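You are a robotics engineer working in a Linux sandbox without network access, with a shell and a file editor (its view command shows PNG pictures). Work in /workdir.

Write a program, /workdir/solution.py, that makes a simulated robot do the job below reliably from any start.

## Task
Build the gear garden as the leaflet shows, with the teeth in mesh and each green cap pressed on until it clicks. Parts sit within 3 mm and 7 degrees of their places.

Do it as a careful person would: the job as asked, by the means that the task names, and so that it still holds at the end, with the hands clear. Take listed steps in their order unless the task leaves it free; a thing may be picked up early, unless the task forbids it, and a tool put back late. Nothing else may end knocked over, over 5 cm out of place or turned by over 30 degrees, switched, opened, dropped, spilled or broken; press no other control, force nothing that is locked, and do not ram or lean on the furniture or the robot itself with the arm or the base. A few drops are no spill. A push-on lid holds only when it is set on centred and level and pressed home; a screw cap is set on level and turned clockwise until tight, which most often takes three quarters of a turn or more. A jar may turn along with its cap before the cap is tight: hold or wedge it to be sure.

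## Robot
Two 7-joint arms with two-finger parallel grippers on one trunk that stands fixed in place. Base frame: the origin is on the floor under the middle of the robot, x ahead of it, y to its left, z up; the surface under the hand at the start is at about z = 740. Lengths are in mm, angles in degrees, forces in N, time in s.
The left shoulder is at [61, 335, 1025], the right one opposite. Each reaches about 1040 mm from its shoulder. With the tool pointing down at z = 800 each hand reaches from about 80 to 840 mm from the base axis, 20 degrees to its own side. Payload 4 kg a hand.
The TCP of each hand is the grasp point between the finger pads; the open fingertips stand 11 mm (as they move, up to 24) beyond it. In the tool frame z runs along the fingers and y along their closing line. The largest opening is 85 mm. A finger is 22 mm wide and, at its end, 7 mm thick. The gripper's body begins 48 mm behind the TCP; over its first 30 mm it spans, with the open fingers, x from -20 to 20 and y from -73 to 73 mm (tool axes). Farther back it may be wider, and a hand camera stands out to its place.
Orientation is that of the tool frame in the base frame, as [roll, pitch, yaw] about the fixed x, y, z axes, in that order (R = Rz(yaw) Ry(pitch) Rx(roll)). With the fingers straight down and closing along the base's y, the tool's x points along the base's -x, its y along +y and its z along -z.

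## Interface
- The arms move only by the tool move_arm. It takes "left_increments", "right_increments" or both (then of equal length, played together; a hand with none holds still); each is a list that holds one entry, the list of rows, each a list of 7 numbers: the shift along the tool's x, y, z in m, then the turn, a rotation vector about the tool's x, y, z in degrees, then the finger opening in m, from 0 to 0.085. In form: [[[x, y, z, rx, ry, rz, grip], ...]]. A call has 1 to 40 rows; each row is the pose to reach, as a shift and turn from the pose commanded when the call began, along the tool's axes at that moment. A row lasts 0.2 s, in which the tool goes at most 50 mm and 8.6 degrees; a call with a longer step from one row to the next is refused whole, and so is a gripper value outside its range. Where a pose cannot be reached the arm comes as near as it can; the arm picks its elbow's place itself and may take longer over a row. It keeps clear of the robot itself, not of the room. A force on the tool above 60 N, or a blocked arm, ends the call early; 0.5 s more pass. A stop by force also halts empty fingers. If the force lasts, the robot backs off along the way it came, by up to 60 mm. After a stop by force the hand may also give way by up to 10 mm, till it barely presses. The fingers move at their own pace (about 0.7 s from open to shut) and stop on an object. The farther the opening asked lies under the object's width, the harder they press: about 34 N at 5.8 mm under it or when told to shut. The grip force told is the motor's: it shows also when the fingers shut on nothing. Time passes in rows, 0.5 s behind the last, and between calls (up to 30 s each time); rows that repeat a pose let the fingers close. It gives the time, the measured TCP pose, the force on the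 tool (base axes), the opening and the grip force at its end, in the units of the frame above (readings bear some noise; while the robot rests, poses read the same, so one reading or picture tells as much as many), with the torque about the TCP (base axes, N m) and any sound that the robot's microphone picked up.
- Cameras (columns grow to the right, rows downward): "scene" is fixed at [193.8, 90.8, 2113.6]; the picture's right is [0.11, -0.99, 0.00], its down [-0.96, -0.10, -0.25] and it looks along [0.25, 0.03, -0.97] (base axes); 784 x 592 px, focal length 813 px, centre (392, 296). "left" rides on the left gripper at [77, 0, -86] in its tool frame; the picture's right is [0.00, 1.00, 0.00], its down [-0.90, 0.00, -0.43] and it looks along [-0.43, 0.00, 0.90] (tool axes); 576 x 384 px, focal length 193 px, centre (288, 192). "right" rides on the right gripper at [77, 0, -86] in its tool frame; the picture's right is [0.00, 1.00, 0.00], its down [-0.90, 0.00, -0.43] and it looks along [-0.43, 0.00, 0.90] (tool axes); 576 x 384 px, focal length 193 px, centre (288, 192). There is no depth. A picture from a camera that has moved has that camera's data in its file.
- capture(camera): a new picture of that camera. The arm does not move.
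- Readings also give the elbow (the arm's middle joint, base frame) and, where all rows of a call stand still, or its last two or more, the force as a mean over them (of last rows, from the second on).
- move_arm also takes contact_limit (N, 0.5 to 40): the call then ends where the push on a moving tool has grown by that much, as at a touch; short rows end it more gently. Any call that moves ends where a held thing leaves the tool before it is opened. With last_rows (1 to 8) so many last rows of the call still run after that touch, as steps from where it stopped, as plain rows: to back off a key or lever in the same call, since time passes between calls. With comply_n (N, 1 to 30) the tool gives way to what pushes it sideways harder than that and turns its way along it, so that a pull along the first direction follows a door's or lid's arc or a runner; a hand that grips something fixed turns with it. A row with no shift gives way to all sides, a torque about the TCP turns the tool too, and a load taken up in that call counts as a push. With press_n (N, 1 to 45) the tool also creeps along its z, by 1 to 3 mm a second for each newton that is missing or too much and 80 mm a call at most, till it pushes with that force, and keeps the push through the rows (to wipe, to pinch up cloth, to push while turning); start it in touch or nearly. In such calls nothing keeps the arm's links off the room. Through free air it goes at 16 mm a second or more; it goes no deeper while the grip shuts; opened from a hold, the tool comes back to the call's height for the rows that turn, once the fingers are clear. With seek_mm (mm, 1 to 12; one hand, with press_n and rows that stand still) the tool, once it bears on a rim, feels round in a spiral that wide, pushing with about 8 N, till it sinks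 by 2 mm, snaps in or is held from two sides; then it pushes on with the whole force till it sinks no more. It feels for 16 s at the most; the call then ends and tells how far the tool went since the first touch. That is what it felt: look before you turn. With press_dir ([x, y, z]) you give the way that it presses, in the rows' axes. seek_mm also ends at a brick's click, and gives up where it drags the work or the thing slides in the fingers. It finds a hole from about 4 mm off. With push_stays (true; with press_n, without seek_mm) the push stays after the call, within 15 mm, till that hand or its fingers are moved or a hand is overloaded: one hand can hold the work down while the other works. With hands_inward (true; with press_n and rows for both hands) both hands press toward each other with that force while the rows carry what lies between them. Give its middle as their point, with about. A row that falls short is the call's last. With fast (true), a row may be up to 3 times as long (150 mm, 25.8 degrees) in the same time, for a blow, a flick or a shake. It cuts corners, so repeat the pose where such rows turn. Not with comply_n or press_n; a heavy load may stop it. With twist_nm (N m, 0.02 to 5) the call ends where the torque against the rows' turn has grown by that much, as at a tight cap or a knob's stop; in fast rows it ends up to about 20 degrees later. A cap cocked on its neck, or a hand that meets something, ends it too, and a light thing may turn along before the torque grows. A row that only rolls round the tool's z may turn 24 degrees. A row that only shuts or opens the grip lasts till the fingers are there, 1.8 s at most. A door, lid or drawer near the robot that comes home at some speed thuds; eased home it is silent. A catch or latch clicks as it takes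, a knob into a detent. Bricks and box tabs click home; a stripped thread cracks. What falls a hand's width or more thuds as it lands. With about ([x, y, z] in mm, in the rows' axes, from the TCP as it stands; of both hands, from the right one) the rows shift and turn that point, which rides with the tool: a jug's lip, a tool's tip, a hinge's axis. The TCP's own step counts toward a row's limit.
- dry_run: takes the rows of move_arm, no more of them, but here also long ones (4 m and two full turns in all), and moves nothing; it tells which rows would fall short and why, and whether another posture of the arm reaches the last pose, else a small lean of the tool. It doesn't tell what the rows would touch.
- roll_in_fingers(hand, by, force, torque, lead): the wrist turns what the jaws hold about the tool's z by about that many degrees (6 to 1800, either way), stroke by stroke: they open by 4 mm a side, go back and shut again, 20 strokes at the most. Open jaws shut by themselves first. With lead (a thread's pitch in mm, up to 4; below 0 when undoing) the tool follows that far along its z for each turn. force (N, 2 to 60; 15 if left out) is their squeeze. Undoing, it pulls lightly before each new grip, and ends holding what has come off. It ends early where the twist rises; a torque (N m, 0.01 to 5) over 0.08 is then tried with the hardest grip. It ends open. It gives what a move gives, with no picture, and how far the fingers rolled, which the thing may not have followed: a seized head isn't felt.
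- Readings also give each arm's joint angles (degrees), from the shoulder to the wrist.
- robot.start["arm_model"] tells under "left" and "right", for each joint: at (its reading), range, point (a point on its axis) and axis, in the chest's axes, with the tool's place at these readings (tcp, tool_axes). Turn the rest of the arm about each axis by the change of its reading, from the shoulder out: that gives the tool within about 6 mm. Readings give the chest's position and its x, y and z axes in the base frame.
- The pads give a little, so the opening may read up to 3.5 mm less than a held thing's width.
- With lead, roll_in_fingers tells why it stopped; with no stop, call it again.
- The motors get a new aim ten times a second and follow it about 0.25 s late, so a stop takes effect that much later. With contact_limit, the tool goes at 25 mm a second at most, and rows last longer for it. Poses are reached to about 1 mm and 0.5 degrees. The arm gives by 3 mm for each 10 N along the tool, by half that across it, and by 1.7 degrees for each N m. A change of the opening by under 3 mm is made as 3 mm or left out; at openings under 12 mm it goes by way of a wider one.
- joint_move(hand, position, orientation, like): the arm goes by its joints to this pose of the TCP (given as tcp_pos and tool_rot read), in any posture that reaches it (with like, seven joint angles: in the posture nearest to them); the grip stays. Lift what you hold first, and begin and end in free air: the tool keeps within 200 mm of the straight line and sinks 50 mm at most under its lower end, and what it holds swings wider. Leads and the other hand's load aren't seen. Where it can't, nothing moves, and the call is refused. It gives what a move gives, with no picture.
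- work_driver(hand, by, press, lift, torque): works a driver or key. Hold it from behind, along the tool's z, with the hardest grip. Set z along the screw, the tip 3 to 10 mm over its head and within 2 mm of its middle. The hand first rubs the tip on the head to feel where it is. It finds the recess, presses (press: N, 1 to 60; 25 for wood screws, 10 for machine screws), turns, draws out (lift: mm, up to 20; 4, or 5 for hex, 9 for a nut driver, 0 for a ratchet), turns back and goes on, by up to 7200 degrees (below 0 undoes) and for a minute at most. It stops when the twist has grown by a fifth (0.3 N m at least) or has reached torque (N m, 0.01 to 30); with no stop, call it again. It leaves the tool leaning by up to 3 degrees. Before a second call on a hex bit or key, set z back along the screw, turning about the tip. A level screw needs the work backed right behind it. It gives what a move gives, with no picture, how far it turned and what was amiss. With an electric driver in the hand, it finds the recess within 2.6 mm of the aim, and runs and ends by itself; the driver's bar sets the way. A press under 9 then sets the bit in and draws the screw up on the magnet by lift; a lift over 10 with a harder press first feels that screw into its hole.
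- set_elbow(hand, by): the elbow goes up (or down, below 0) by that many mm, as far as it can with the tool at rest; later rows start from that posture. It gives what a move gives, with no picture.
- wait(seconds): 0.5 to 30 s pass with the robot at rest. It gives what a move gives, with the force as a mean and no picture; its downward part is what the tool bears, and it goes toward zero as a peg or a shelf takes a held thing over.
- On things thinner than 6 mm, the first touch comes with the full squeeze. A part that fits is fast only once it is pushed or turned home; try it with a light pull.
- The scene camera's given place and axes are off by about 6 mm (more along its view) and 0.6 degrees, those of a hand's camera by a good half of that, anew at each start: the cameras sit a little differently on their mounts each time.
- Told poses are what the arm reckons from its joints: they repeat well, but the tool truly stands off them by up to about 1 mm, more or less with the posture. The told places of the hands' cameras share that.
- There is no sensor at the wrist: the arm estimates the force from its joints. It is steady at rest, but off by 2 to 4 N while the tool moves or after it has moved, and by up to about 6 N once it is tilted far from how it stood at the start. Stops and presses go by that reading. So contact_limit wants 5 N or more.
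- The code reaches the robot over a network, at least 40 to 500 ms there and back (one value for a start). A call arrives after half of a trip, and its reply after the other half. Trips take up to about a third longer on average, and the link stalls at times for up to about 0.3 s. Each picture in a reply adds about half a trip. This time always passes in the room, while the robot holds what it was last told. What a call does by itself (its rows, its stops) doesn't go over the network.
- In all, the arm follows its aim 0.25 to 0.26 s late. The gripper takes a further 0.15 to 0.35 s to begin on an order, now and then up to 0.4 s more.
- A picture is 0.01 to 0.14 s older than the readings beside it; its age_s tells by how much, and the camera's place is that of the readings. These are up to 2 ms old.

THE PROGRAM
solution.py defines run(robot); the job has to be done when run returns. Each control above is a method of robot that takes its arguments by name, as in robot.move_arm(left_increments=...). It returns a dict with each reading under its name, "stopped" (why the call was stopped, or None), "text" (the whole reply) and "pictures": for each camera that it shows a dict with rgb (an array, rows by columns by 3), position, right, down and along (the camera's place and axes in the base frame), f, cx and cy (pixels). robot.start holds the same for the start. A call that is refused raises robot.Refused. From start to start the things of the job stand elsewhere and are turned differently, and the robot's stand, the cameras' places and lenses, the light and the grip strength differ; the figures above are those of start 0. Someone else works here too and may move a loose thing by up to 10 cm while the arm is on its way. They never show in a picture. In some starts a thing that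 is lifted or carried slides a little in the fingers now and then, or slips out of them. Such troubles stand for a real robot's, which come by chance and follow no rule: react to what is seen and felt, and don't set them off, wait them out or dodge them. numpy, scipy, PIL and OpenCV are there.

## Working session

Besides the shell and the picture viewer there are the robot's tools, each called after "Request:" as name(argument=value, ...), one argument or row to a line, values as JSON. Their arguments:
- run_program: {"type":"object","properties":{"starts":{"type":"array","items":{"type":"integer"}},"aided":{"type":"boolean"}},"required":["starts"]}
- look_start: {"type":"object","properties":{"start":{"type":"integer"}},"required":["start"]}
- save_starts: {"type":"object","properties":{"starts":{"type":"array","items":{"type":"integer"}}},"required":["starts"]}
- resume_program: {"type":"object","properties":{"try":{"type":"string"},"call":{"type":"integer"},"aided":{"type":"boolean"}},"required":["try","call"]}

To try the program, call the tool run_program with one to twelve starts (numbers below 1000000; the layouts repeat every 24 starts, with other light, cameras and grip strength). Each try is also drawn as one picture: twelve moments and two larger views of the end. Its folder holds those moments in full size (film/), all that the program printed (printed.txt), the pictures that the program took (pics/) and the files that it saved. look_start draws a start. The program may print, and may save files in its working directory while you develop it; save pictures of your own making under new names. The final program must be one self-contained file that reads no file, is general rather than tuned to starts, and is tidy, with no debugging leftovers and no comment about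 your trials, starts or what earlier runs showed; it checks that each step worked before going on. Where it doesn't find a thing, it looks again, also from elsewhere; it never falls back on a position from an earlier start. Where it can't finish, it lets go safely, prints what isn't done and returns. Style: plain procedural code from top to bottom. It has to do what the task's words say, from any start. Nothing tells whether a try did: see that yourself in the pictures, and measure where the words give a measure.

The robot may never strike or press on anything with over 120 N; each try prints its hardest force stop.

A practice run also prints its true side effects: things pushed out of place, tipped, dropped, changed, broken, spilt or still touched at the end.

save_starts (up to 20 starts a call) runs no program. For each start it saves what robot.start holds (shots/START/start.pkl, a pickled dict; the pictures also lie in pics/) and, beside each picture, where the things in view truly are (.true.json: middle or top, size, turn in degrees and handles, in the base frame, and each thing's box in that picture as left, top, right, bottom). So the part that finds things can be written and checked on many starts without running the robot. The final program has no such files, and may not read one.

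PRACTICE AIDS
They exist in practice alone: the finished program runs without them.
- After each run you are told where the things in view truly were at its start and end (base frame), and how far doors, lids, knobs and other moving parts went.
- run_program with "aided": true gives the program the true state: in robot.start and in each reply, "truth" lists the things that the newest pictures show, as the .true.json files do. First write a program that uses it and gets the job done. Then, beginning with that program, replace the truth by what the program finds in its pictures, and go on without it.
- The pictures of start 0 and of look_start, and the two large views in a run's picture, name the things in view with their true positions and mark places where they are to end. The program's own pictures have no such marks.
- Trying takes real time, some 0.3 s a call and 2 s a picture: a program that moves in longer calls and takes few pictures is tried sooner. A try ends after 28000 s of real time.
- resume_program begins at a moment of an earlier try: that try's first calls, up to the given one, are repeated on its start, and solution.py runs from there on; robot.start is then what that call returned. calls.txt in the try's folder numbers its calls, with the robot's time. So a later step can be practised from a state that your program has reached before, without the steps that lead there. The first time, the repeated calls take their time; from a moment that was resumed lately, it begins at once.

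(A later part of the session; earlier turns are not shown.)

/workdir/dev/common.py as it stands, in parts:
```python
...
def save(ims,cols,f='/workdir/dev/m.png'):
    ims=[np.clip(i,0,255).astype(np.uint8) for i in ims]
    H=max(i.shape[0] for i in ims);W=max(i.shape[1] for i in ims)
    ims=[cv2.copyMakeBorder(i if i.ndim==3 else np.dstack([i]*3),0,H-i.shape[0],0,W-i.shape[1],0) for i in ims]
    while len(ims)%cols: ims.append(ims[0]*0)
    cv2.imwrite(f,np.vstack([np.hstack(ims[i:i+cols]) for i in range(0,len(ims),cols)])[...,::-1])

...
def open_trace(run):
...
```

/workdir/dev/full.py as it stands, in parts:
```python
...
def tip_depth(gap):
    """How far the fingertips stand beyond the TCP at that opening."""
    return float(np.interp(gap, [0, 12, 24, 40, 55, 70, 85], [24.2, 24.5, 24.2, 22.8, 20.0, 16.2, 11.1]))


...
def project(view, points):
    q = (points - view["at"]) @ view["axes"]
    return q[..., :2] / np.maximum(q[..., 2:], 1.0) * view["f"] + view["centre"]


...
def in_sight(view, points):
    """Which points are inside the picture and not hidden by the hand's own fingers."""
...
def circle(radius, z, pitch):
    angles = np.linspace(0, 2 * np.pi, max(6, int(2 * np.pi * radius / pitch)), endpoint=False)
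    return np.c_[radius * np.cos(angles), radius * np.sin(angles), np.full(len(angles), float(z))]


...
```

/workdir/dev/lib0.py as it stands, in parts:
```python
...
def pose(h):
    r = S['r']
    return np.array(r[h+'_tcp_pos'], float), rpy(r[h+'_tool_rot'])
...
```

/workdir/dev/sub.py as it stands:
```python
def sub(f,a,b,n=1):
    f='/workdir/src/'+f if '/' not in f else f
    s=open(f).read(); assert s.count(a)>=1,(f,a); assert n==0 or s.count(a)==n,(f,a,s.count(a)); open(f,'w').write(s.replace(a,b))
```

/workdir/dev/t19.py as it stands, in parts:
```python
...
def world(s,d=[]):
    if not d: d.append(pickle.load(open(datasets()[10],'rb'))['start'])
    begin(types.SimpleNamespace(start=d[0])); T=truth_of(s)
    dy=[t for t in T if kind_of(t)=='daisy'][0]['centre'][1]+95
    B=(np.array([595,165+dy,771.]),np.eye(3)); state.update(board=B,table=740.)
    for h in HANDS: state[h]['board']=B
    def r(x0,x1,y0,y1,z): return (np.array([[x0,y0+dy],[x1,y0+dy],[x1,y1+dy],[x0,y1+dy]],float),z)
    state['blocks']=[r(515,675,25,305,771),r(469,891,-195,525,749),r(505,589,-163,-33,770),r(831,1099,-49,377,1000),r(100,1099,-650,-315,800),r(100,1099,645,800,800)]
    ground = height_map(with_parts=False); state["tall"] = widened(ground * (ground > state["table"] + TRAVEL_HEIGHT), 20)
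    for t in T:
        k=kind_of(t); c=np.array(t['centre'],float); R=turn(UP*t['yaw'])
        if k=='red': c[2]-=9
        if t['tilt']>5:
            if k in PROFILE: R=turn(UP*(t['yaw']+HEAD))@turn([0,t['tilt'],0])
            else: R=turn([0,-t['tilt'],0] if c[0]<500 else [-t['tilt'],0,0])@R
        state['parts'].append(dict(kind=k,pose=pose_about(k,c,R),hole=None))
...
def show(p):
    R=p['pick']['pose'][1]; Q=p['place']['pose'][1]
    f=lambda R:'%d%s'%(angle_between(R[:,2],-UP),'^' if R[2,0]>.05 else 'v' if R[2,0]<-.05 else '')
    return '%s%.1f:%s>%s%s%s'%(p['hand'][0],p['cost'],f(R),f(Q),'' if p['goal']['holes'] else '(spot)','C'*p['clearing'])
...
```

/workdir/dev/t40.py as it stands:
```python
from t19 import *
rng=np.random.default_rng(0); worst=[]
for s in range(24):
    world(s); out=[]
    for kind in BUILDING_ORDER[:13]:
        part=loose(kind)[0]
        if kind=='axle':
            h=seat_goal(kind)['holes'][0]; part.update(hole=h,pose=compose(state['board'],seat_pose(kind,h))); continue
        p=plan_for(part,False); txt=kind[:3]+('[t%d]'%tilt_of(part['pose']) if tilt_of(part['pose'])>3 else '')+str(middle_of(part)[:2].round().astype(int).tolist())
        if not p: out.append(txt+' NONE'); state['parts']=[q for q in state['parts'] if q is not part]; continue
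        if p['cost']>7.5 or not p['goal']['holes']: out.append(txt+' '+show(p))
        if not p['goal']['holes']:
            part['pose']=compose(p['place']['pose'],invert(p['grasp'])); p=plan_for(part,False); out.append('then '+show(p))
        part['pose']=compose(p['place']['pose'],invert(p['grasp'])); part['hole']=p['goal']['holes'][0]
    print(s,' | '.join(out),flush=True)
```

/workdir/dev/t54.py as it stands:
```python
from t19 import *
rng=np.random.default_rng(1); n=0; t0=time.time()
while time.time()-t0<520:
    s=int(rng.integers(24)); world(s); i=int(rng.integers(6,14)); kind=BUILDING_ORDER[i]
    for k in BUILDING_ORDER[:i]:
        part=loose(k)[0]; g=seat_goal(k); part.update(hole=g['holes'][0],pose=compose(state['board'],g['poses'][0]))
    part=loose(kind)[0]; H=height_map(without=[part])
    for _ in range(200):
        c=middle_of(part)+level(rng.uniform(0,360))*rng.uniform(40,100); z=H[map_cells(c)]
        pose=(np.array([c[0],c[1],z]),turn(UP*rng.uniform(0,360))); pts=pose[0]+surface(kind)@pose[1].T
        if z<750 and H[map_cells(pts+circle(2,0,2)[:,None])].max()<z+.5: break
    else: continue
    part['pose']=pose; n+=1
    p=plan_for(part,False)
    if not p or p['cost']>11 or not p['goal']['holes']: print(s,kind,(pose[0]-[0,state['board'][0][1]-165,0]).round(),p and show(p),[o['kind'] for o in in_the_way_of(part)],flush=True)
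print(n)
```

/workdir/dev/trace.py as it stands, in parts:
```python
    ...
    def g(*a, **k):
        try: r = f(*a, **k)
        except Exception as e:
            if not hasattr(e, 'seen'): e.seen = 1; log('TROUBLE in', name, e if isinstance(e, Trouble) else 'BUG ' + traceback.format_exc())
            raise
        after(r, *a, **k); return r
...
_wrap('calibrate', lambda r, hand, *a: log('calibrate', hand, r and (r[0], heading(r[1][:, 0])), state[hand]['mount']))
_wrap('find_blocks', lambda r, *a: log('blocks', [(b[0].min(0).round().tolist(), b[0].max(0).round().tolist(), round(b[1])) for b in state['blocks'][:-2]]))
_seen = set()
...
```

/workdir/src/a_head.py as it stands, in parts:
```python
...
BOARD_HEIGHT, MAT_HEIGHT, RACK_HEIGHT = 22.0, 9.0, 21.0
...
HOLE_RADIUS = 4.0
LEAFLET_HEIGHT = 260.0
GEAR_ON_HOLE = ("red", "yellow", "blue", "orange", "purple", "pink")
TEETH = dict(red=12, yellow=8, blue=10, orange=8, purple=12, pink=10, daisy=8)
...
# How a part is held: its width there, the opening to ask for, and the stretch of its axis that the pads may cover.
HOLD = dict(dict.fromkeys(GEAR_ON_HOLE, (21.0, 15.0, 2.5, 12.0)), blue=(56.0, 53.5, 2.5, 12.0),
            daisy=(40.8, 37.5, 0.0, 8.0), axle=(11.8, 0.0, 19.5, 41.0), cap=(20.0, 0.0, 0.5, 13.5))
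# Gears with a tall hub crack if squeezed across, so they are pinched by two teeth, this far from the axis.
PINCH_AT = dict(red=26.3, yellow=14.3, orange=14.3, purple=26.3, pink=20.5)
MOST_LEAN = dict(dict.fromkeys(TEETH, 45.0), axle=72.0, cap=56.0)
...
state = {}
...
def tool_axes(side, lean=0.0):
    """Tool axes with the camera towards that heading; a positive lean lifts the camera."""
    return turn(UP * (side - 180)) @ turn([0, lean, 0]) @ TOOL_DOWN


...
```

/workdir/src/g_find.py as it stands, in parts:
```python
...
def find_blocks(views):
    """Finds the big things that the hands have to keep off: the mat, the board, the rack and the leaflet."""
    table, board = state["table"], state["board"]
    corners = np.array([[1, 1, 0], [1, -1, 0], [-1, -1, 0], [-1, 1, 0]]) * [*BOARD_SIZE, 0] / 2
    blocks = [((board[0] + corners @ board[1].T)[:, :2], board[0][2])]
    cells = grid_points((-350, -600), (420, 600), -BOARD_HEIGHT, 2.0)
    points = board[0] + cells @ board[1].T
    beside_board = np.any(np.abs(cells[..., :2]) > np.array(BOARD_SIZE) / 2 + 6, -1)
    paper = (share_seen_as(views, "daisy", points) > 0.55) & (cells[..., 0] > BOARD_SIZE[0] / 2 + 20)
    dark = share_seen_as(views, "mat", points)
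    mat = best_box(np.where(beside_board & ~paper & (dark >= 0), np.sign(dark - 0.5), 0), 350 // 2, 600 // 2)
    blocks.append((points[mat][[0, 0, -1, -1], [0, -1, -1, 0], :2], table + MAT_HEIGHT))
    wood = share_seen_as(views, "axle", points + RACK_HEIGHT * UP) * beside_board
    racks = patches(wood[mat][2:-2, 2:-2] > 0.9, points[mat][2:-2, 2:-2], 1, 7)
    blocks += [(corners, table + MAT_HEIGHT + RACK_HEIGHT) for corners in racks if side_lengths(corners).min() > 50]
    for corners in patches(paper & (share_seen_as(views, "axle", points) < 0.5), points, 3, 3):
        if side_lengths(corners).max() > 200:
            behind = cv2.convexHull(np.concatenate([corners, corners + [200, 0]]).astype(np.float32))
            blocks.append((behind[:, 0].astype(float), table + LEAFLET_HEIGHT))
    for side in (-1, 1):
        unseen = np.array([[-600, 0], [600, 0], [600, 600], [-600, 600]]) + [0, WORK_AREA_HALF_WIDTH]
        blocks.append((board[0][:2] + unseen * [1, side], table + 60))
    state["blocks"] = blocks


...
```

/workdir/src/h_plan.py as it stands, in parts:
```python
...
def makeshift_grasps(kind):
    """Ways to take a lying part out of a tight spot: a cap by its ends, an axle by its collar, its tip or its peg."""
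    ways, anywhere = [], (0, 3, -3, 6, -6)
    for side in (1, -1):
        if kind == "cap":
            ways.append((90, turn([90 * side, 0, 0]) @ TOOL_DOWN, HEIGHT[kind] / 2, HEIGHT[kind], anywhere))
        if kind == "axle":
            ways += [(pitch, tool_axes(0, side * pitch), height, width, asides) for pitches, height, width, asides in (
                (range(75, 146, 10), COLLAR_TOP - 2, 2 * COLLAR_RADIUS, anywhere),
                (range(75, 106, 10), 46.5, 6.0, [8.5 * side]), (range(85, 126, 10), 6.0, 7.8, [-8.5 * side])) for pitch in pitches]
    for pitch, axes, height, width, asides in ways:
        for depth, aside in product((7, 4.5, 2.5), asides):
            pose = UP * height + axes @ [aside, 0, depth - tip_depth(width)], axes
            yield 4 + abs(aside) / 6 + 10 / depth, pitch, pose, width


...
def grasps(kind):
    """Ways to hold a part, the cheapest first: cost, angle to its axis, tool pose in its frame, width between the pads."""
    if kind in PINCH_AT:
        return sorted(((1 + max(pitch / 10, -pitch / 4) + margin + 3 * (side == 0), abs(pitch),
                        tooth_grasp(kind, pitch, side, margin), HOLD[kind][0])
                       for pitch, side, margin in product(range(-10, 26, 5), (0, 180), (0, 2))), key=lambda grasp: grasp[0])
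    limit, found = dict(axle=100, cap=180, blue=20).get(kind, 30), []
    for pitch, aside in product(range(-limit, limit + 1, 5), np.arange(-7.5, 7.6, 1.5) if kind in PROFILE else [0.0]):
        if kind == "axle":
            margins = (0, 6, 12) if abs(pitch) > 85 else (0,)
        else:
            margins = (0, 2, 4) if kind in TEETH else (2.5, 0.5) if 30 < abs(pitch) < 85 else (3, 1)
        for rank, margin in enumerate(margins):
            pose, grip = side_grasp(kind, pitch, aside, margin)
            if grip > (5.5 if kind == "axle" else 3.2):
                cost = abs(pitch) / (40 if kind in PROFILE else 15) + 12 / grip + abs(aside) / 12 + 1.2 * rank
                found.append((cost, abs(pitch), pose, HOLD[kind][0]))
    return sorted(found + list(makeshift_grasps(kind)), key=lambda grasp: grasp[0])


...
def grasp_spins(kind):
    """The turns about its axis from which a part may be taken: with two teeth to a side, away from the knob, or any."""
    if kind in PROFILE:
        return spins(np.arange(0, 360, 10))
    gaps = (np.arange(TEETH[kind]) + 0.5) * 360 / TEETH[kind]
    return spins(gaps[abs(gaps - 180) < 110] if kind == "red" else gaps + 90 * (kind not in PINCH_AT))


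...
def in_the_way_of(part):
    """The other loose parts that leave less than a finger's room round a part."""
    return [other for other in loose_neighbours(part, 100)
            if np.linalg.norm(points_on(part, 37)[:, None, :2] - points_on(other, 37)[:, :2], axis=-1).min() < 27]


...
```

```bash
cd /workdir/dev && cat > t55.py <<'E'
from common import *
V=open_trace('027_start38'); c=np.array([850,-45,830.])
vs=[v for v in V[1:] if in_sight(v,c) and in_sight(v,c+[20,0,60])]
vs.sort(key=lambda v:v['at'][1]); ims=[]
for v in (vs[0],vs[2],vs[-1]):
    im=v['rgb'].copy(); print(v['at'])
    for lean,col in ((0,(255,0,0)),(15,(255,255,0)),(30,(0,255,0)),(45,(0,255,255))):
        for y in (-45,373):
            for s in np.arange(0,300,20):
                p=project(v,np.array([831+s*np.sin(np.radians(lean)),y,749+s*np.cos(np.radians(lean))])); cv2.circle(im,tuple(int(a) for a in np.clip(p,-99,999)),2,col,-1)
    ims.append(im)
save(ims,3)
E
rm -f m.png; timeout 200 python t55.py
```

```text
Traceback (most recent call last):
  File "/workdir/dev/t55.py", line 5, in <module>
    for v in (vs[0],vs[2],vs[-1]):
                    ~~^^^
IndexError: list index out of range
```

View /workdir/dev/m.png

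```text
The path /workdir/dev/m.png does not exist. Please provide a valid path.
```

```bash
cd /workdir/dev && sed -i 's/ and in_sight(v,c+\[20,0,60\])//; s/830\.\]/800.]/; s/(vs\[0\],vs\[2\],vs\[-1\])/(vs[0],vs[3],V[1])/' t55.py && rm -f m.png; timeout 200 python t55.py
```

```text
[ 731.33 -244.45  964.24]
[ 730.41 -134.47  964.7 ]
[ 620.66  118.36 1142.06]
```

View /workdir/dev/m.png

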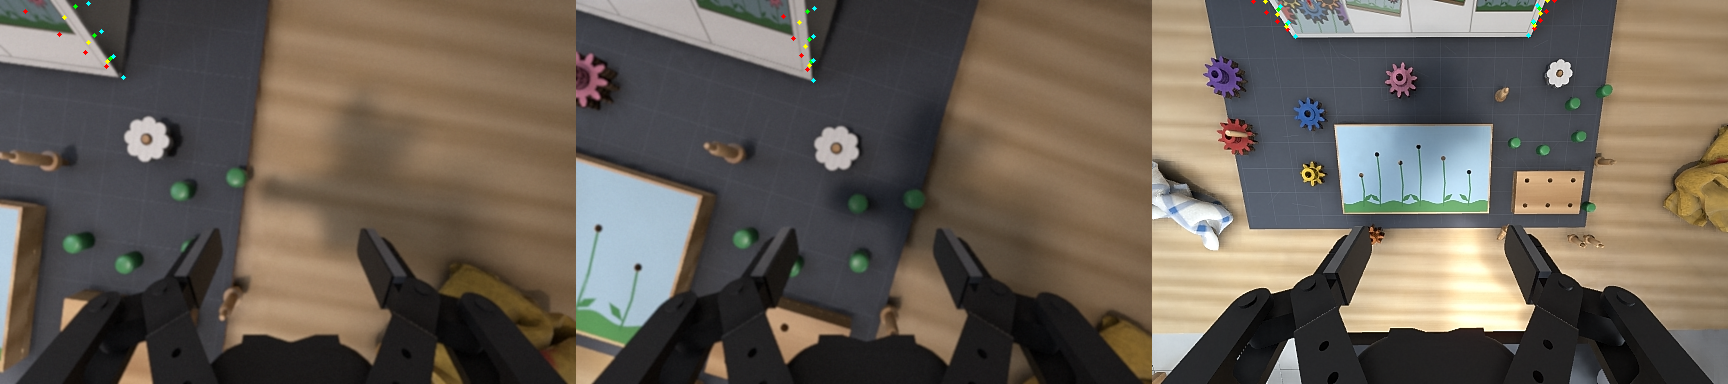

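```bash
cd /workdir/dev && python - <<'E'
from sub import sub
sub('a_head.py','LEAFLET_HEIGHT = 260.0','LEAFLET_HEIGHT, LEAFLET_LEAN = 260.0, 15.0')
sub('a_head.py','''HOLD = dict(dict.fromkeys(GEAR_ON_HOLE, (21.0, 15.0, 2.5, 12.0)), blue=(56.0, 53.5, 2.5, 12.0),
            daisy=(40.8, 37.5, 0.0, 8.0), axle=(11.8, 0.0, 19.5, 41.0), cap=(20.0, 0.0, 0.5, 13.5))
# Gears with a tall hub crack if squeezed across, so they are pinched by two teeth, this far from the axis.
PINCH_AT = dict(red=26.3, yellow=14.3, orange=14.3, purple=26.3, pink=20.5)''','''HOLD = dict(dict.fromkeys(GEAR_ON_HOLE, (21.0, 15.0, 2.5, 12.0)), daisy=(40.8, 37.5, 0.0, 8.0),
            axle=(11.8, 0.0, 19.5, 41.0), cap=(20.0, 0.0, 0.5, 13.5))
# A gear may crack if squeezed across, so it is pinched by two teeth, with the pads this far from its axis.
PINCH_AT = dict(red=26.3, yellow=14.3, blue=20.5, orange=14.3, purple=26.3, pink=20.5)''')
sub('g_find.py','''            behind = cv2.convexHull(np.concatenate([corners, corners + [200, 0]]).astype(np.float32))
            blocks.append((behind[:, 0].astype(float), table + LEAFLET_HEIGHT))
''','''            behind = cv2.convexHull(np.concatenate([corners, corners + [200, 0]]).astype(np.float32))[:, 0]
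            blocks += [(behind + [height * np.tan(np.radians(LEAFLET_LEAN)), 0], table + MAT_HEIGHT + height + 20)
                       for height in np.arange(0, LEAFLET_HEIGHT, 20)]
''')
sub('h_plan.py','''    """Ways to take a lying part out of a tight spot: a cap by its ends, an axle by its collar, its tip or its peg."""
    ways, anywhere = [], (0, 3, -3, 6, -6)
    for side in (1, -1):
''','''    """Ways to take a part from an awkward spot: the daisy slantwise, a cap by its ends, an axle by collar, tip or peg."""
    ways, anywhere = [], (0, 3, -3, 6, -6)
    for side in (1, -1):
        for pitch in (15, 22, 30, 38) * (kind == "daisy"):
            axes, width = tool_axes(0, side * pitch), HOLD[kind][0]
            yield 5 + pitch / 8, pitch, (axes @ [11 * side, 0, -tip_depth(width)] + [-9 * side, 0, 1.5], axes), width
''')
sub('h_plan.py','product(range(-10, 26, 5), (0, 180), (0, 2))), key','product(range(-20, 26, 5), (0, 180), (0, 2))), key')
sub('h_plan.py','''    limit, found = dict(axle=100, cap=180, blue=20).get(kind, 30), []''','''    limit, found = dict(axle=100, cap=180, daisy=10)[kind], []''')
sub('h_plan.py','''margins = (0, 2, 4) if kind in TEETH else''','''margins = (0, 2, 4) if kind == "daisy" else''')
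sub('h_plan.py','''gaps + 90 * (kind not in PINCH_AT))''','''gaps)''')
sub('/workdir/dev/t19.py','r(831,1099,-49,377,1000),','*[r(831+h*.268,1099,-49,377,769+h) for h in range(0,260,20)],')
sub('/workdir/dev/trace.py',"for b in state['blocks'][:-2]]","for b in state['blocks'][:4]], len(state['blocks'])")
sub('/workdir/dev/t54.py',"while time.time()-t0<520:","bad=[]\nwhile time.time()-t0<300:")
sub('/workdir/dev/t54.py',"""    if not p or p['cost']>11 or not p['goal']['holes']: print(s,kind,(pose[0]-[0,state['board'][0][1]-165,0]).round(),p and show(p),[o['kind'] for o in in_the_way_of(part)],flush=True)
print(n)""","""    if not p: bad.append('%s(%d,%d)%s'%(kind[:3],pose[0][0],pose[0][1]-state['board'][0][1]+165,'*'*len(in_the_way_of(part))))
print(n,len(bad),' '.join(sorted(bad)[:60]))""")
E
python - <<'E'
from common import *
print([(round(g[0],1),g[1]) for g in grasps('daisy')])
E
timeout 400 python t54.py; timeout 170 python t40.py
```

```text
[(np.float64(1.8), 0), (np.float64(2.4), 5), (np.float64(2.4), 5), (np.float64(3.1), 10), (np.float64(3.1), 10), (np.float64(3.6), 0), (np.float64(4.4), 5), (np.float64(4.4), 5), (np.float64(5.4), 10), (np.float64(5.4), 10), (np.float64(6.0), 0), (6.9, 15), (6.9, 15), (7.8, 22), (7.8, 22), (8.8, 30), (8.8, 30), (9.8, 38), (9.8, 38)]
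1487 0 
0 dai[763, -95] r9.3:14^>14^
1 dai[763, -95] r9.3:14^>14^
2 dai[763, -95] r9.3:14^>14^
3 dai[763, -95] r9.3:14^>14^
4 dai[763, -95] r9.3:14^>14^
5 ora[t16][457, 272] l8.5:3v>19v | dai[763, -95] r9.3:14^>14^
6 ora[t14][453, 310] l7.9:5^>9v | dai[763, -95] r9.3:14^>14^
7 dai[763, -95] r9.3:14^>14^
8 dai[763, -95] r9.3:14^>14^
9 ora[t14][453, 349] l8.6:5^>9v | dai[763, 5] l8.8:14^>14^
10 
11 dai[763, -95] r9.3:14^>14^
12 ora[t14][454, 376] l8.5:6^>9v | dai[763, -95] r9.3:14^>14^
13 ora[t14][450, 302] l8.0:4^>9v | dai[763, -45] l9.5:21^>21^
14 ora[t15][455, 261] l8.7:6^>10v | dai[763, -95] r9.3:14^>14^
15 dai[763, -95] r9.3:14^>14^
16 yel[t16][456, 466] l7.7:12v>4^ | dai[763, -95] r9.3:14^>14^
17 dai[763, -95] r9.3:14^>14^
18 ora[t17][457, 370] l9.4:6v>19v | dai[763, -95] r9.3:14^>14^
19 
20 
21 dai[763, -95] r9.3:14^>14^
22 dai[763, -95] r9.3:14^>14^
23 ora[t17][456, 224] r7.5:7v>9^ | dai[763, -95] r9.3:14^>14^
```

```bash
cd /workdir && cat mk.sh && wc -l src/*.py && ./mk.sh dev/trace.py && python -c "import ast;ast.parse(open('solution.py').read())" && wc -l solution.py
```

```text
#!/bin/sh
cd /workdir; cat src/*.py $1 > solution.py; python -m py_compile solution.py && rm -rf __pycache__
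   155 src/a_head.py
   179 src/b_motion.py
    78 src/c_camera.py
   107 src/d_board.py
   158 src/e_shapes.py
    72 src/f_fit.py
   279 src/g_find.py
   322 src/h_plan.py
   348 src/i_look.py
   384 src/j_work.py
  2082 total
2159 solution.py
```

```bash
cd /workdir && cat src/a_head.py src/b_motion.py
```

```text
"""Builds the gear garden: six axles, six gears in mesh, the daisy and six caps.

Lengths are in mm and angles in degrees. A pose is a pair (position, rotation matrix).
A part's own frame has its origin in the middle of its foot and z along its axis.
"""
from collections import Counter
from functools import cache
from itertools import product

import cv2
import numpy as np
from scipy import ndimage
from scipy.optimize import least_squares
from scipy.spatial.transform import Rotation

HANDS = ("left", "right")
UP = np.array([0.0, 0.0, 1.0])

# The robot.
UPPER_ARM, FOREARM, WRIST_TO_TCP = 420.7, 314.5, 309.0
CAMERA_AT = np.array([77.0, 0.0, -86.0])
CAMERA_AXES = np.array([[0.0, -0.9027, -0.4303], [1.0, 0.0, 0.0], [0.0, -0.4303, 0.9027]])
TOOL_DOWN = np.diag([-1.0, 1.0, -1.0])
# How far the arm's aim sinks under the tool for each newton that it presses with.
ARM_GIVE = 0.7
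# Three edges of an open finger's pad that the hand camera sees against the background (tool axes).
PAD_EDGES = np.array([[[9.3, 43.8, 10], [9.3, 47.5, 10]], [[8, 42.36, 10], [-6, 42.36, 10]],
                      [[-10.5, 42.63, 5], [-10.5, 42.63, -20]]])
# A finger as three blocks: half width, thickness, and from how far behind its tip to how far.
FINGER_BLOCKS = ((11, 8, 0, 10), (12, 13, 10, 24), (14, 18, 24, 37))
# Corners of the boxes round the gripper's body, its base, the camera and the wrist (tool axes).
HAND_BOXES = (((-20, -73, -78), (20, 73, -48)), ((-38, -38, -130), (38, 38, -78)), ((-50, -30, -130), (70, 30, -90)),
              ((68, -16, -124), (104, 16, -79)), ((-48, -45, -165), (70, 45, -130)), ((-48, -48, -300), (48, 48, -165)))

# The kit. Holes are given from the board's middle; x runs from the grass to the sky.
BOARD_SIZE, GRASS_LENGTH = (160.0, 280.0), 272.0
BOARD_HEIGHT, MAT_HEIGHT, RACK_HEIGHT = 22.0, 9.0, 21.0
HOLES = np.array([[-10.0, 103.05], [28.95, 70.1], [13.1, 26.9], [42.65, -8.3], [21.15, -54.45], [-5.1, -103.75]])
HOLE_RADIUS = 4.0
LEAFLET_HEIGHT, LEAFLET_LEAN = 260.0, 15.0
GEAR_ON_HOLE = ("red", "yellow", "blue", "orange", "purple", "pink")
TEETH = dict(red=12, yellow=8, blue=10, orange=8, purple=12, pink=10, daisy=8)
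MODULE, GEAR_BODY, HUB_RADIUS, BORE_RADIUS = 5.0, 12.0, 12.0, 6.0
TOOTH_FLANK = np.array([[-6.0, 2.9], [-3.0, 3.45], [0.0, 3.2], [2.0, 2.4], [4.0, 1.3]])
KNOB_AT, KNOB_RADIUS, KNOB_TOP = 20.0, 4.5, 42.0
PETAL_AT, PETAL_RADIUS = 15.2, 7.45
PEG_LENGTH, COLLAR_RADIUS, COLLAR_TOP, SHAFT_TOP = 13.0, 10.0, 17.0, 42.0
HEIGHT = dict(axle=50.0, cap=17.0, daisy=8.0, red=24.0, yellow=24.0, blue=16.0, orange=24.0, purple=24.0, pink=24.0)
# Radius and height along the outside of the turned parts, from the middle of the foot to the middle of the top.
PROFILE = dict(
    axle=np.array([[0, 0], [3.2, 0], [3.9, 0.8], [3.9, PEG_LENGTH], [COLLAR_RADIUS, PEG_LENGTH],
                   [COLLAR_RADIUS, COLLAR_TOP], [5.9, COLLAR_TOP], [5.9, 40.5], [4.5, SHAFT_TOP], [3, SHAFT_TOP],
                   [3, 49], [2, 50], [0, 50]]),
    cap=np.array([[0, 0], [10, 0], [10, 13], [9.3, 15], [7.5, 16.2], [0, 17]]))
PAINT = dict(axle=(180, 145, 110), cap=(80, 150, 102), daisy=(232, 236, 240), red=(190, 72, 70), yellow=(218, 183, 65),
             blue=(67, 117, 197), orange=(243, 149, 76), purple=(113, 81, 166), pink=(233, 157, 192), mat=(85, 90, 102))
BUILDING_ORDER = ("axle",) * 6 + ("blue", "yellow", "red", "orange", "purple", "pink", "daisy") + ("cap",) * 6
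SEAT_LEVEL = dict(axle=-PEG_LENGTH, daisy=20.0, cap=30.5, **dict.fromkeys(GEAR_ON_HOLE, 4.0))
# How a part is held: its width there, the opening to ask for, and the stretch of its axis that the pads may cover.
HOLD = dict(dict.fromkeys(GEAR_ON_HOLE, (21.0, 15.0, 2.5, 12.0)), daisy=(40.8, 37.5, 0.0, 8.0),
            axle=(11.8, 0.0, 19.5, 41.0), cap=(20.0, 0.0, 0.5, 13.5))
# A gear may crack if squeezed across, so it is pinched by two teeth, with the pads this far from its axis.
PINCH_AT = dict(red=26.3, yellow=14.3, blue=20.5, orange=14.3, purple=26.3, pink=20.5)
MOST_LEAN = dict(dict.fromkeys(TEETH, 45.0), axle=72.0, cap=56.0)
LYING_TILT = dict(axle=100.0, cap=90.0)
SELF_RIGHTING_TILT = 16.0
# The share of a part's outline that the pictures have to show for it to count as seen.
ENOUGH = dict(dict.fromkeys(GEAR_ON_HOLE, 0.35), daisy=0.45, cap=0.45, axle=0.35)
# How far over its seat a part stops at the least when it misses.
LEAST_MISS = dict(dict.fromkeys(GEAR_ON_HOLE, 10.0), axle=PEG_LENGTH, daisy=8.0, cap=6.5)
# What to try after a miss: shifts along and across the finger pads or, on a neighbour's teeth, turns in teeth.
SHIFTS = ((1.5, 0), (-1.5, 0), (0.75, 1.3), (-0.75, -1.3), (0.75, -1.3), (-0.75, 1.3), (3, 0), (-3, 0),
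          (4.5, 0), (-4.5, 0), (2.25, 1.3), (-2.25, -1.3), (2.25, -1.3), (-2.25, 1.3), (0, 2.6), (0, -2.6))
TOOTH_TURNS = (0.12, -0.12, 0.25, -0.25, 0.38, -0.38)
TOUCH = 5.5
MOST_TRIES = 12
PRESSING_FORCES = (10.0, 16.0, 22.0, 28.0, 34.0, 40.0, 45.0)
NAMES = dict({name: name + " gear" for name in GEAR_ON_HOLE}, axle="axle", cap="cap", daisy="daisy")

# Camera side, lean and camera height for the pictures that set a hand camera right.
CALIBRATION_POSES = ((0, 10, 190), (65, 0, 165), (125, 0, 165), (60, 25, 175), (0, -15, 150), (-60, 25, 175),
                     (-65, 0, 165), (-125, 0, 165))
TABLE_HEIGHT, TRAVEL_HEIGHT, WORK_AREA_HALF_WIDTH = 740.0, 88.0, 480.0
MAP_CORNER, MAP_SIZE = np.array([100.0, -700.0]), (1000, 1600)

state = {}


class Trouble(Exception):
    """A step went wrong; the hands have to be freed and the scene looked at again."""


SETBACKS = (Trouble, ValueError, LookupError, StopIteration, cv2.error)


# ---------------------------------------------------------------- geometry

def unit(v):
    v = np.asarray(v, float)
    return v / np.maximum(np.linalg.norm(v, axis=-1, keepdims=True), 1e-9)


def turn(vector):
    return Rotation.from_rotvec(np.asarray(vector, float), degrees=True).as_matrix()


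def turn_vector(matrix):
    return Rotation.from_matrix(matrix).as_rotvec(degrees=True)


def wrap(angle, period=360.0):
    return (angle + period / 2) % period - period / 2


def heading(v):
    return float(np.degrees(np.arctan2(v[1], v[0])))


def level(angle):
    return np.array([np.cos(np.radians(angle)), np.sin(np.radians(angle)), 0.0])


def angle_between(a, b):
    return float(np.degrees(np.arccos(np.clip(np.dot(unit(a), unit(b)), -1, 1))))


def swing(a, b):
    """The shortest rotation vector that takes direction a to direction b."""
    axis = np.cross(a, b)
    if np.linalg.norm(axis) < 1e-9:
        axis = np.cross(a, [0.36, 0.48, 0.8])
    return unit(axis) * angle_between(a, b)


def compose(a, b):
    return a[0] + a[1] @ b[0], a[1] @ b[1]


def invert(a):
    return -a[1].T @ a[0], a[1].T


def raised(pose, by):
    return pose[0] + by * UP, pose[1]


def tool_axes(side, lean=0.0):
    """Tool axes with the camera towards that heading; a positive lean lifts the camera."""
    return turn(UP * (side - 180)) @ turn([0, lean, 0]) @ TOOL_DOWN


def camera_side(axes):
    return heading(np.cross(UP, axes[:, 1]))


# ---------------------------------------------------------------- arms

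def tip_depth(gap):
    """How far the fingertips stand beyond the TCP at that opening."""
    return float(np.interp(gap, [0, 12, 24, 40, 55, 70, 85], [24.2, 24.5, 24.2, 22.8, 20.0, 16.2, 11.1]))


def measured(hand):
    reply = state["reply"]
    return (np.array(reply[hand + "_tcp_pos"], float),
            Rotation.from_euler("xyz", reply[hand + "_tool_rot"], degrees=True).as_matrix())


def gap_of(hand):
    return float(state["reply"][hand + "_finger_gap"])


def squeeze_of(hand):
    return float(state["reply"][hand + "_gripper_force"])


def begin(robot):
    state.clear()
    state.update(robot=robot, reply=robot.start, parts=[], lost_at=[], blocks=[], busy="left", heard="",
                 at_work=None, failures=[])
    for hand in HANDS:
        chest = np.array(robot.start["chest position"], float)
        state[hand] = dict(aim=measured(hand), trust=1, grip=85.0, mount=np.zeros(6), shunned=[], load=None,
                           shoulder=chest + robot.start["arm_model"][hand]["point"][1],
                           side=1.0 if hand == "left" else -1.0)


def posture(hand, poses):
    """Reach, wrist bend and wrist twist that the arm needs for one pose or many, with its elbow up."""
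    x, y, z = np.moveaxis(poses[1], -1, 0)
    line = poses[0] - WRIST_TO_TCP * z - state[hand]["shoulder"]
    reach = np.linalg.norm(line, axis=-1)
    along = unit(line)
    span = np.clip(reach, 200.0, UPPER_ARM + FOREARM - 1)[..., None]
    ahead = (UPPER_ARM ** 2 - FOREARM ** 2 + span ** 2) / (2 * span)
    elbow = ahead * along + np.sqrt(UPPER_ARM ** 2 - ahead ** 2) * unit(UP - along[..., 2:] * along)
    forearm = unit(span * along - elbow)
    across, aside, ahead = (np.sum(forearm * axis, -1) for axis in (x, y, z))
    return reach, np.degrees(np.arccos(np.clip(ahead, -1, 1))), np.degrees(np.arctan2(-aside, across))


def strain(hand, poses):
    """Zero for an easy pose, above one for a pose that the arm should not be asked for."""
    reach, bend, twist = posture(hand, poses)
    other, wrist = HANDS[hand == "left"], poses[0] - WRIST_TO_TCP * poses[1][..., 2]
    from_hand = np.minimum(*(np.linalg.norm((point - rest_pose(other)[0])[..., :2], axis=-1) for point in (poses[0], wrist)))
    from_shoulder = np.linalg.norm(wrist - state[other]["shoulder"], axis=-1)
    return np.max([0 * reach, (reach - 690) / 32, (400 - reach) / 90, (bend - 95) / 17, (45 - bend) / 33,
                   (abs(twist) - 105) / 60, (300 - from_hand) / 80, (280 - from_shoulder) / 100], 0)


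def path_between(hand, start, twist, goal, step, turn_step):
    """Poses along a straight line; the tool turns the way round that the wrist allows."""
    tilts, yaws = [], []
    for pose in (start, goal):
        tilts.append(swing(-UP, pose[1][:, 2]))
        yaws.append(heading((turn(-tilts[-1]) @ pose[1])[:, 0]))
    shoulder = state[hand]["shoulder"]
    sweep = wrap(heading(goal[0] - shoulder) - heading(start[0] - shoulder))
    yaw = wrap(yaws[1] - yaws[0])
    if abs(yaw) > 25:
        expected = twist - posture(hand, goal)[2] + sweep
        yaw = expected + wrap(yaw - expected)
    tilt = tilts[1] - tilts[0]
    count = int(np.ceil(max(1e-3, np.linalg.norm(goal[0] - start[0]) / step,
                            np.hypot(np.linalg.norm(tilt), yaw) / turn_step)))
    poses = [(start[0] + t * (goal[0] - start[0]),
              turn(tilts[0] + t * tilt) @ turn(UP * (yaws[0] + t * yaw - 180)) @ TOOL_DOWN)
             for t in np.arange(1, count + 1) / count]
    return poses, twist + sweep - yaw


def path_through(hand, goals, step, turn_step):
    start = state[hand]["aim"]
    twist = state[hand]["side"] * state["reply"][hand + "_joint angles"][6]
    poses = []
    for goal in goals:
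        leg, twist = path_between(hand, start, twist, goal, step, turn_step)
        poses += leg
        start = goal
    return poses


def rows_for(hand, poses):
    """The poses as rows of move_arm; a turn goes on past half a circle instead of jumping back."""
    origin, axes = state[hand]["aim"]
    rows, before = [], np.zeros(3)
    for position, turned in poses:
        vector = turn_vector(axes.T @ turned)
        before = min(vector, vector - 360 * unit(vector), key=lambda option: np.linalg.norm(option - before))
        rows.append([float(v) for v in (*(axes.T @ (position - origin) / 1000), *before, state[hand]["grip"] / 1000)])
    return [rows]


def send(hand, poses, free, **options):
    """One call of move_arm, keeping track of the pose that the arm is aiming at."""
    arm = state[hand]
    try:
        reply = state["reply"] = state["robot"].move_arm(**{hand + "_increments": rows_for(hand, poses)}, **options)
    except state["robot"].Refused as refusal:
        raise Trouble("a move was refused: %s" % refusal)
    state["heard"] += " ".join(line for line in reply["text"].splitlines() if line.startswith("heard"))
    aim, now = poses[-1], measured(hand)
    if reply["stopped"] or "press_n" in options or "comply_n" in options:
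        arm["aim"], arm["trust"] = now, 0
    elif free and (arm["trust"] == 0 or np.linalg.norm(now[0] - aim[0]) < 2.5):
        arm["trust"] = min(arm["trust"] + 1, 3)
        share = 1 / arm["trust"]
        arm["aim"] = aim[0] + share * (now[0] - aim[0]), turn(share * turn_vector(now[1] @ aim[1].T)) @ aim[1]
    else:
        arm["aim"] = aim
    return reply


def move(hand, *goals, grip=None, step=45.0, turn_step=8.0):
    """Moves through free air and checks that the hand has arrived."""
    if grip is not None:
        state[hand]["grip"] = float(np.clip(grip, 0, 85))
    poses = path_through(hand, goals, step, turn_step) + [goals[-1]]
    for first in range(0, len(poses), 40):
        reply = send(hand, poses[first:first + 40], first + 40 >= len(poses))
        if reply["stopped"]:
            raise Trouble("the %s hand was stopped: %s" % (hand, reply["stopped"]))
    for _ in range(2):
        if np.linalg.norm(measured(hand)[0] - goals[-1][0]) < 2:
            return
        state[hand].update(aim=measured(hand), trust=0)
        send(hand, path_through(hand, goals[-1:], step, turn_step) + [goals[-1]], True)
    if np.linalg.norm(measured(hand)[0] - goals[-1][0]) > 3:
        raise Trouble("the %s hand fell short of its goal" % hand)


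def can_follow(hand, poses):
    """Asks the robot whether the arm could go through these poses."""
    poses = poses[::-int(np.ceil(len(poses) / 40))][::-1]
    try:
        reply = state["robot"].dry_run(**{hand + "_increments": rows_for(hand, poses)})
    except state["robot"].Refused:
        return False
    return "would fall short" not in reply["text"]


def lower(hand, pose, step=2.5, by_way_of=()):
    """Goes to a pose unless the hand touches something first. Gives how far above the pose it ended."""
    poses = path_through(hand, [*by_way_of, pose], step, 4.0) + [pose]
    for first in range(0, len(poses), 40):
        if send(hand, poses[first:first + 40], False, contact_limit=TOUCH)["stopped"]:
            break
    return measured(hand)[0][2] - pose[0][2]


def set_grip(hand, gap):
    state[hand]["grip"] = float(np.clip(gap, 0, 85))
    return send(hand, [state[hand]["aim"]] * 3, False)


def rest_pose(hand):
    return state[hand]["shoulder"] + [400, 155 * state[hand]["side"] + 30, -25], tool_axes(0)


def reset_posture(hand):
    """Takes an empty hand to its resting pose by the joints, so that the elbow ends up on top."""
    position, axes = rest_pose(hand)
    angles = Rotation.from_matrix(axes).as_euler("xyz", degrees=True)
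    try:
        state["reply"] = state["robot"].joint_move(
            hand=hand, position=[float(v) for v in position], orientation=[float(v) for v in angles],
            like=[0.0, 10.0, 0.0, 110.0, 0.0, 60.0, 0.0])
    except state["robot"].Refused:
        return False
    state[hand].update(aim=measured(hand), trust=0)
    return not state["reply"]["stopped"]
```

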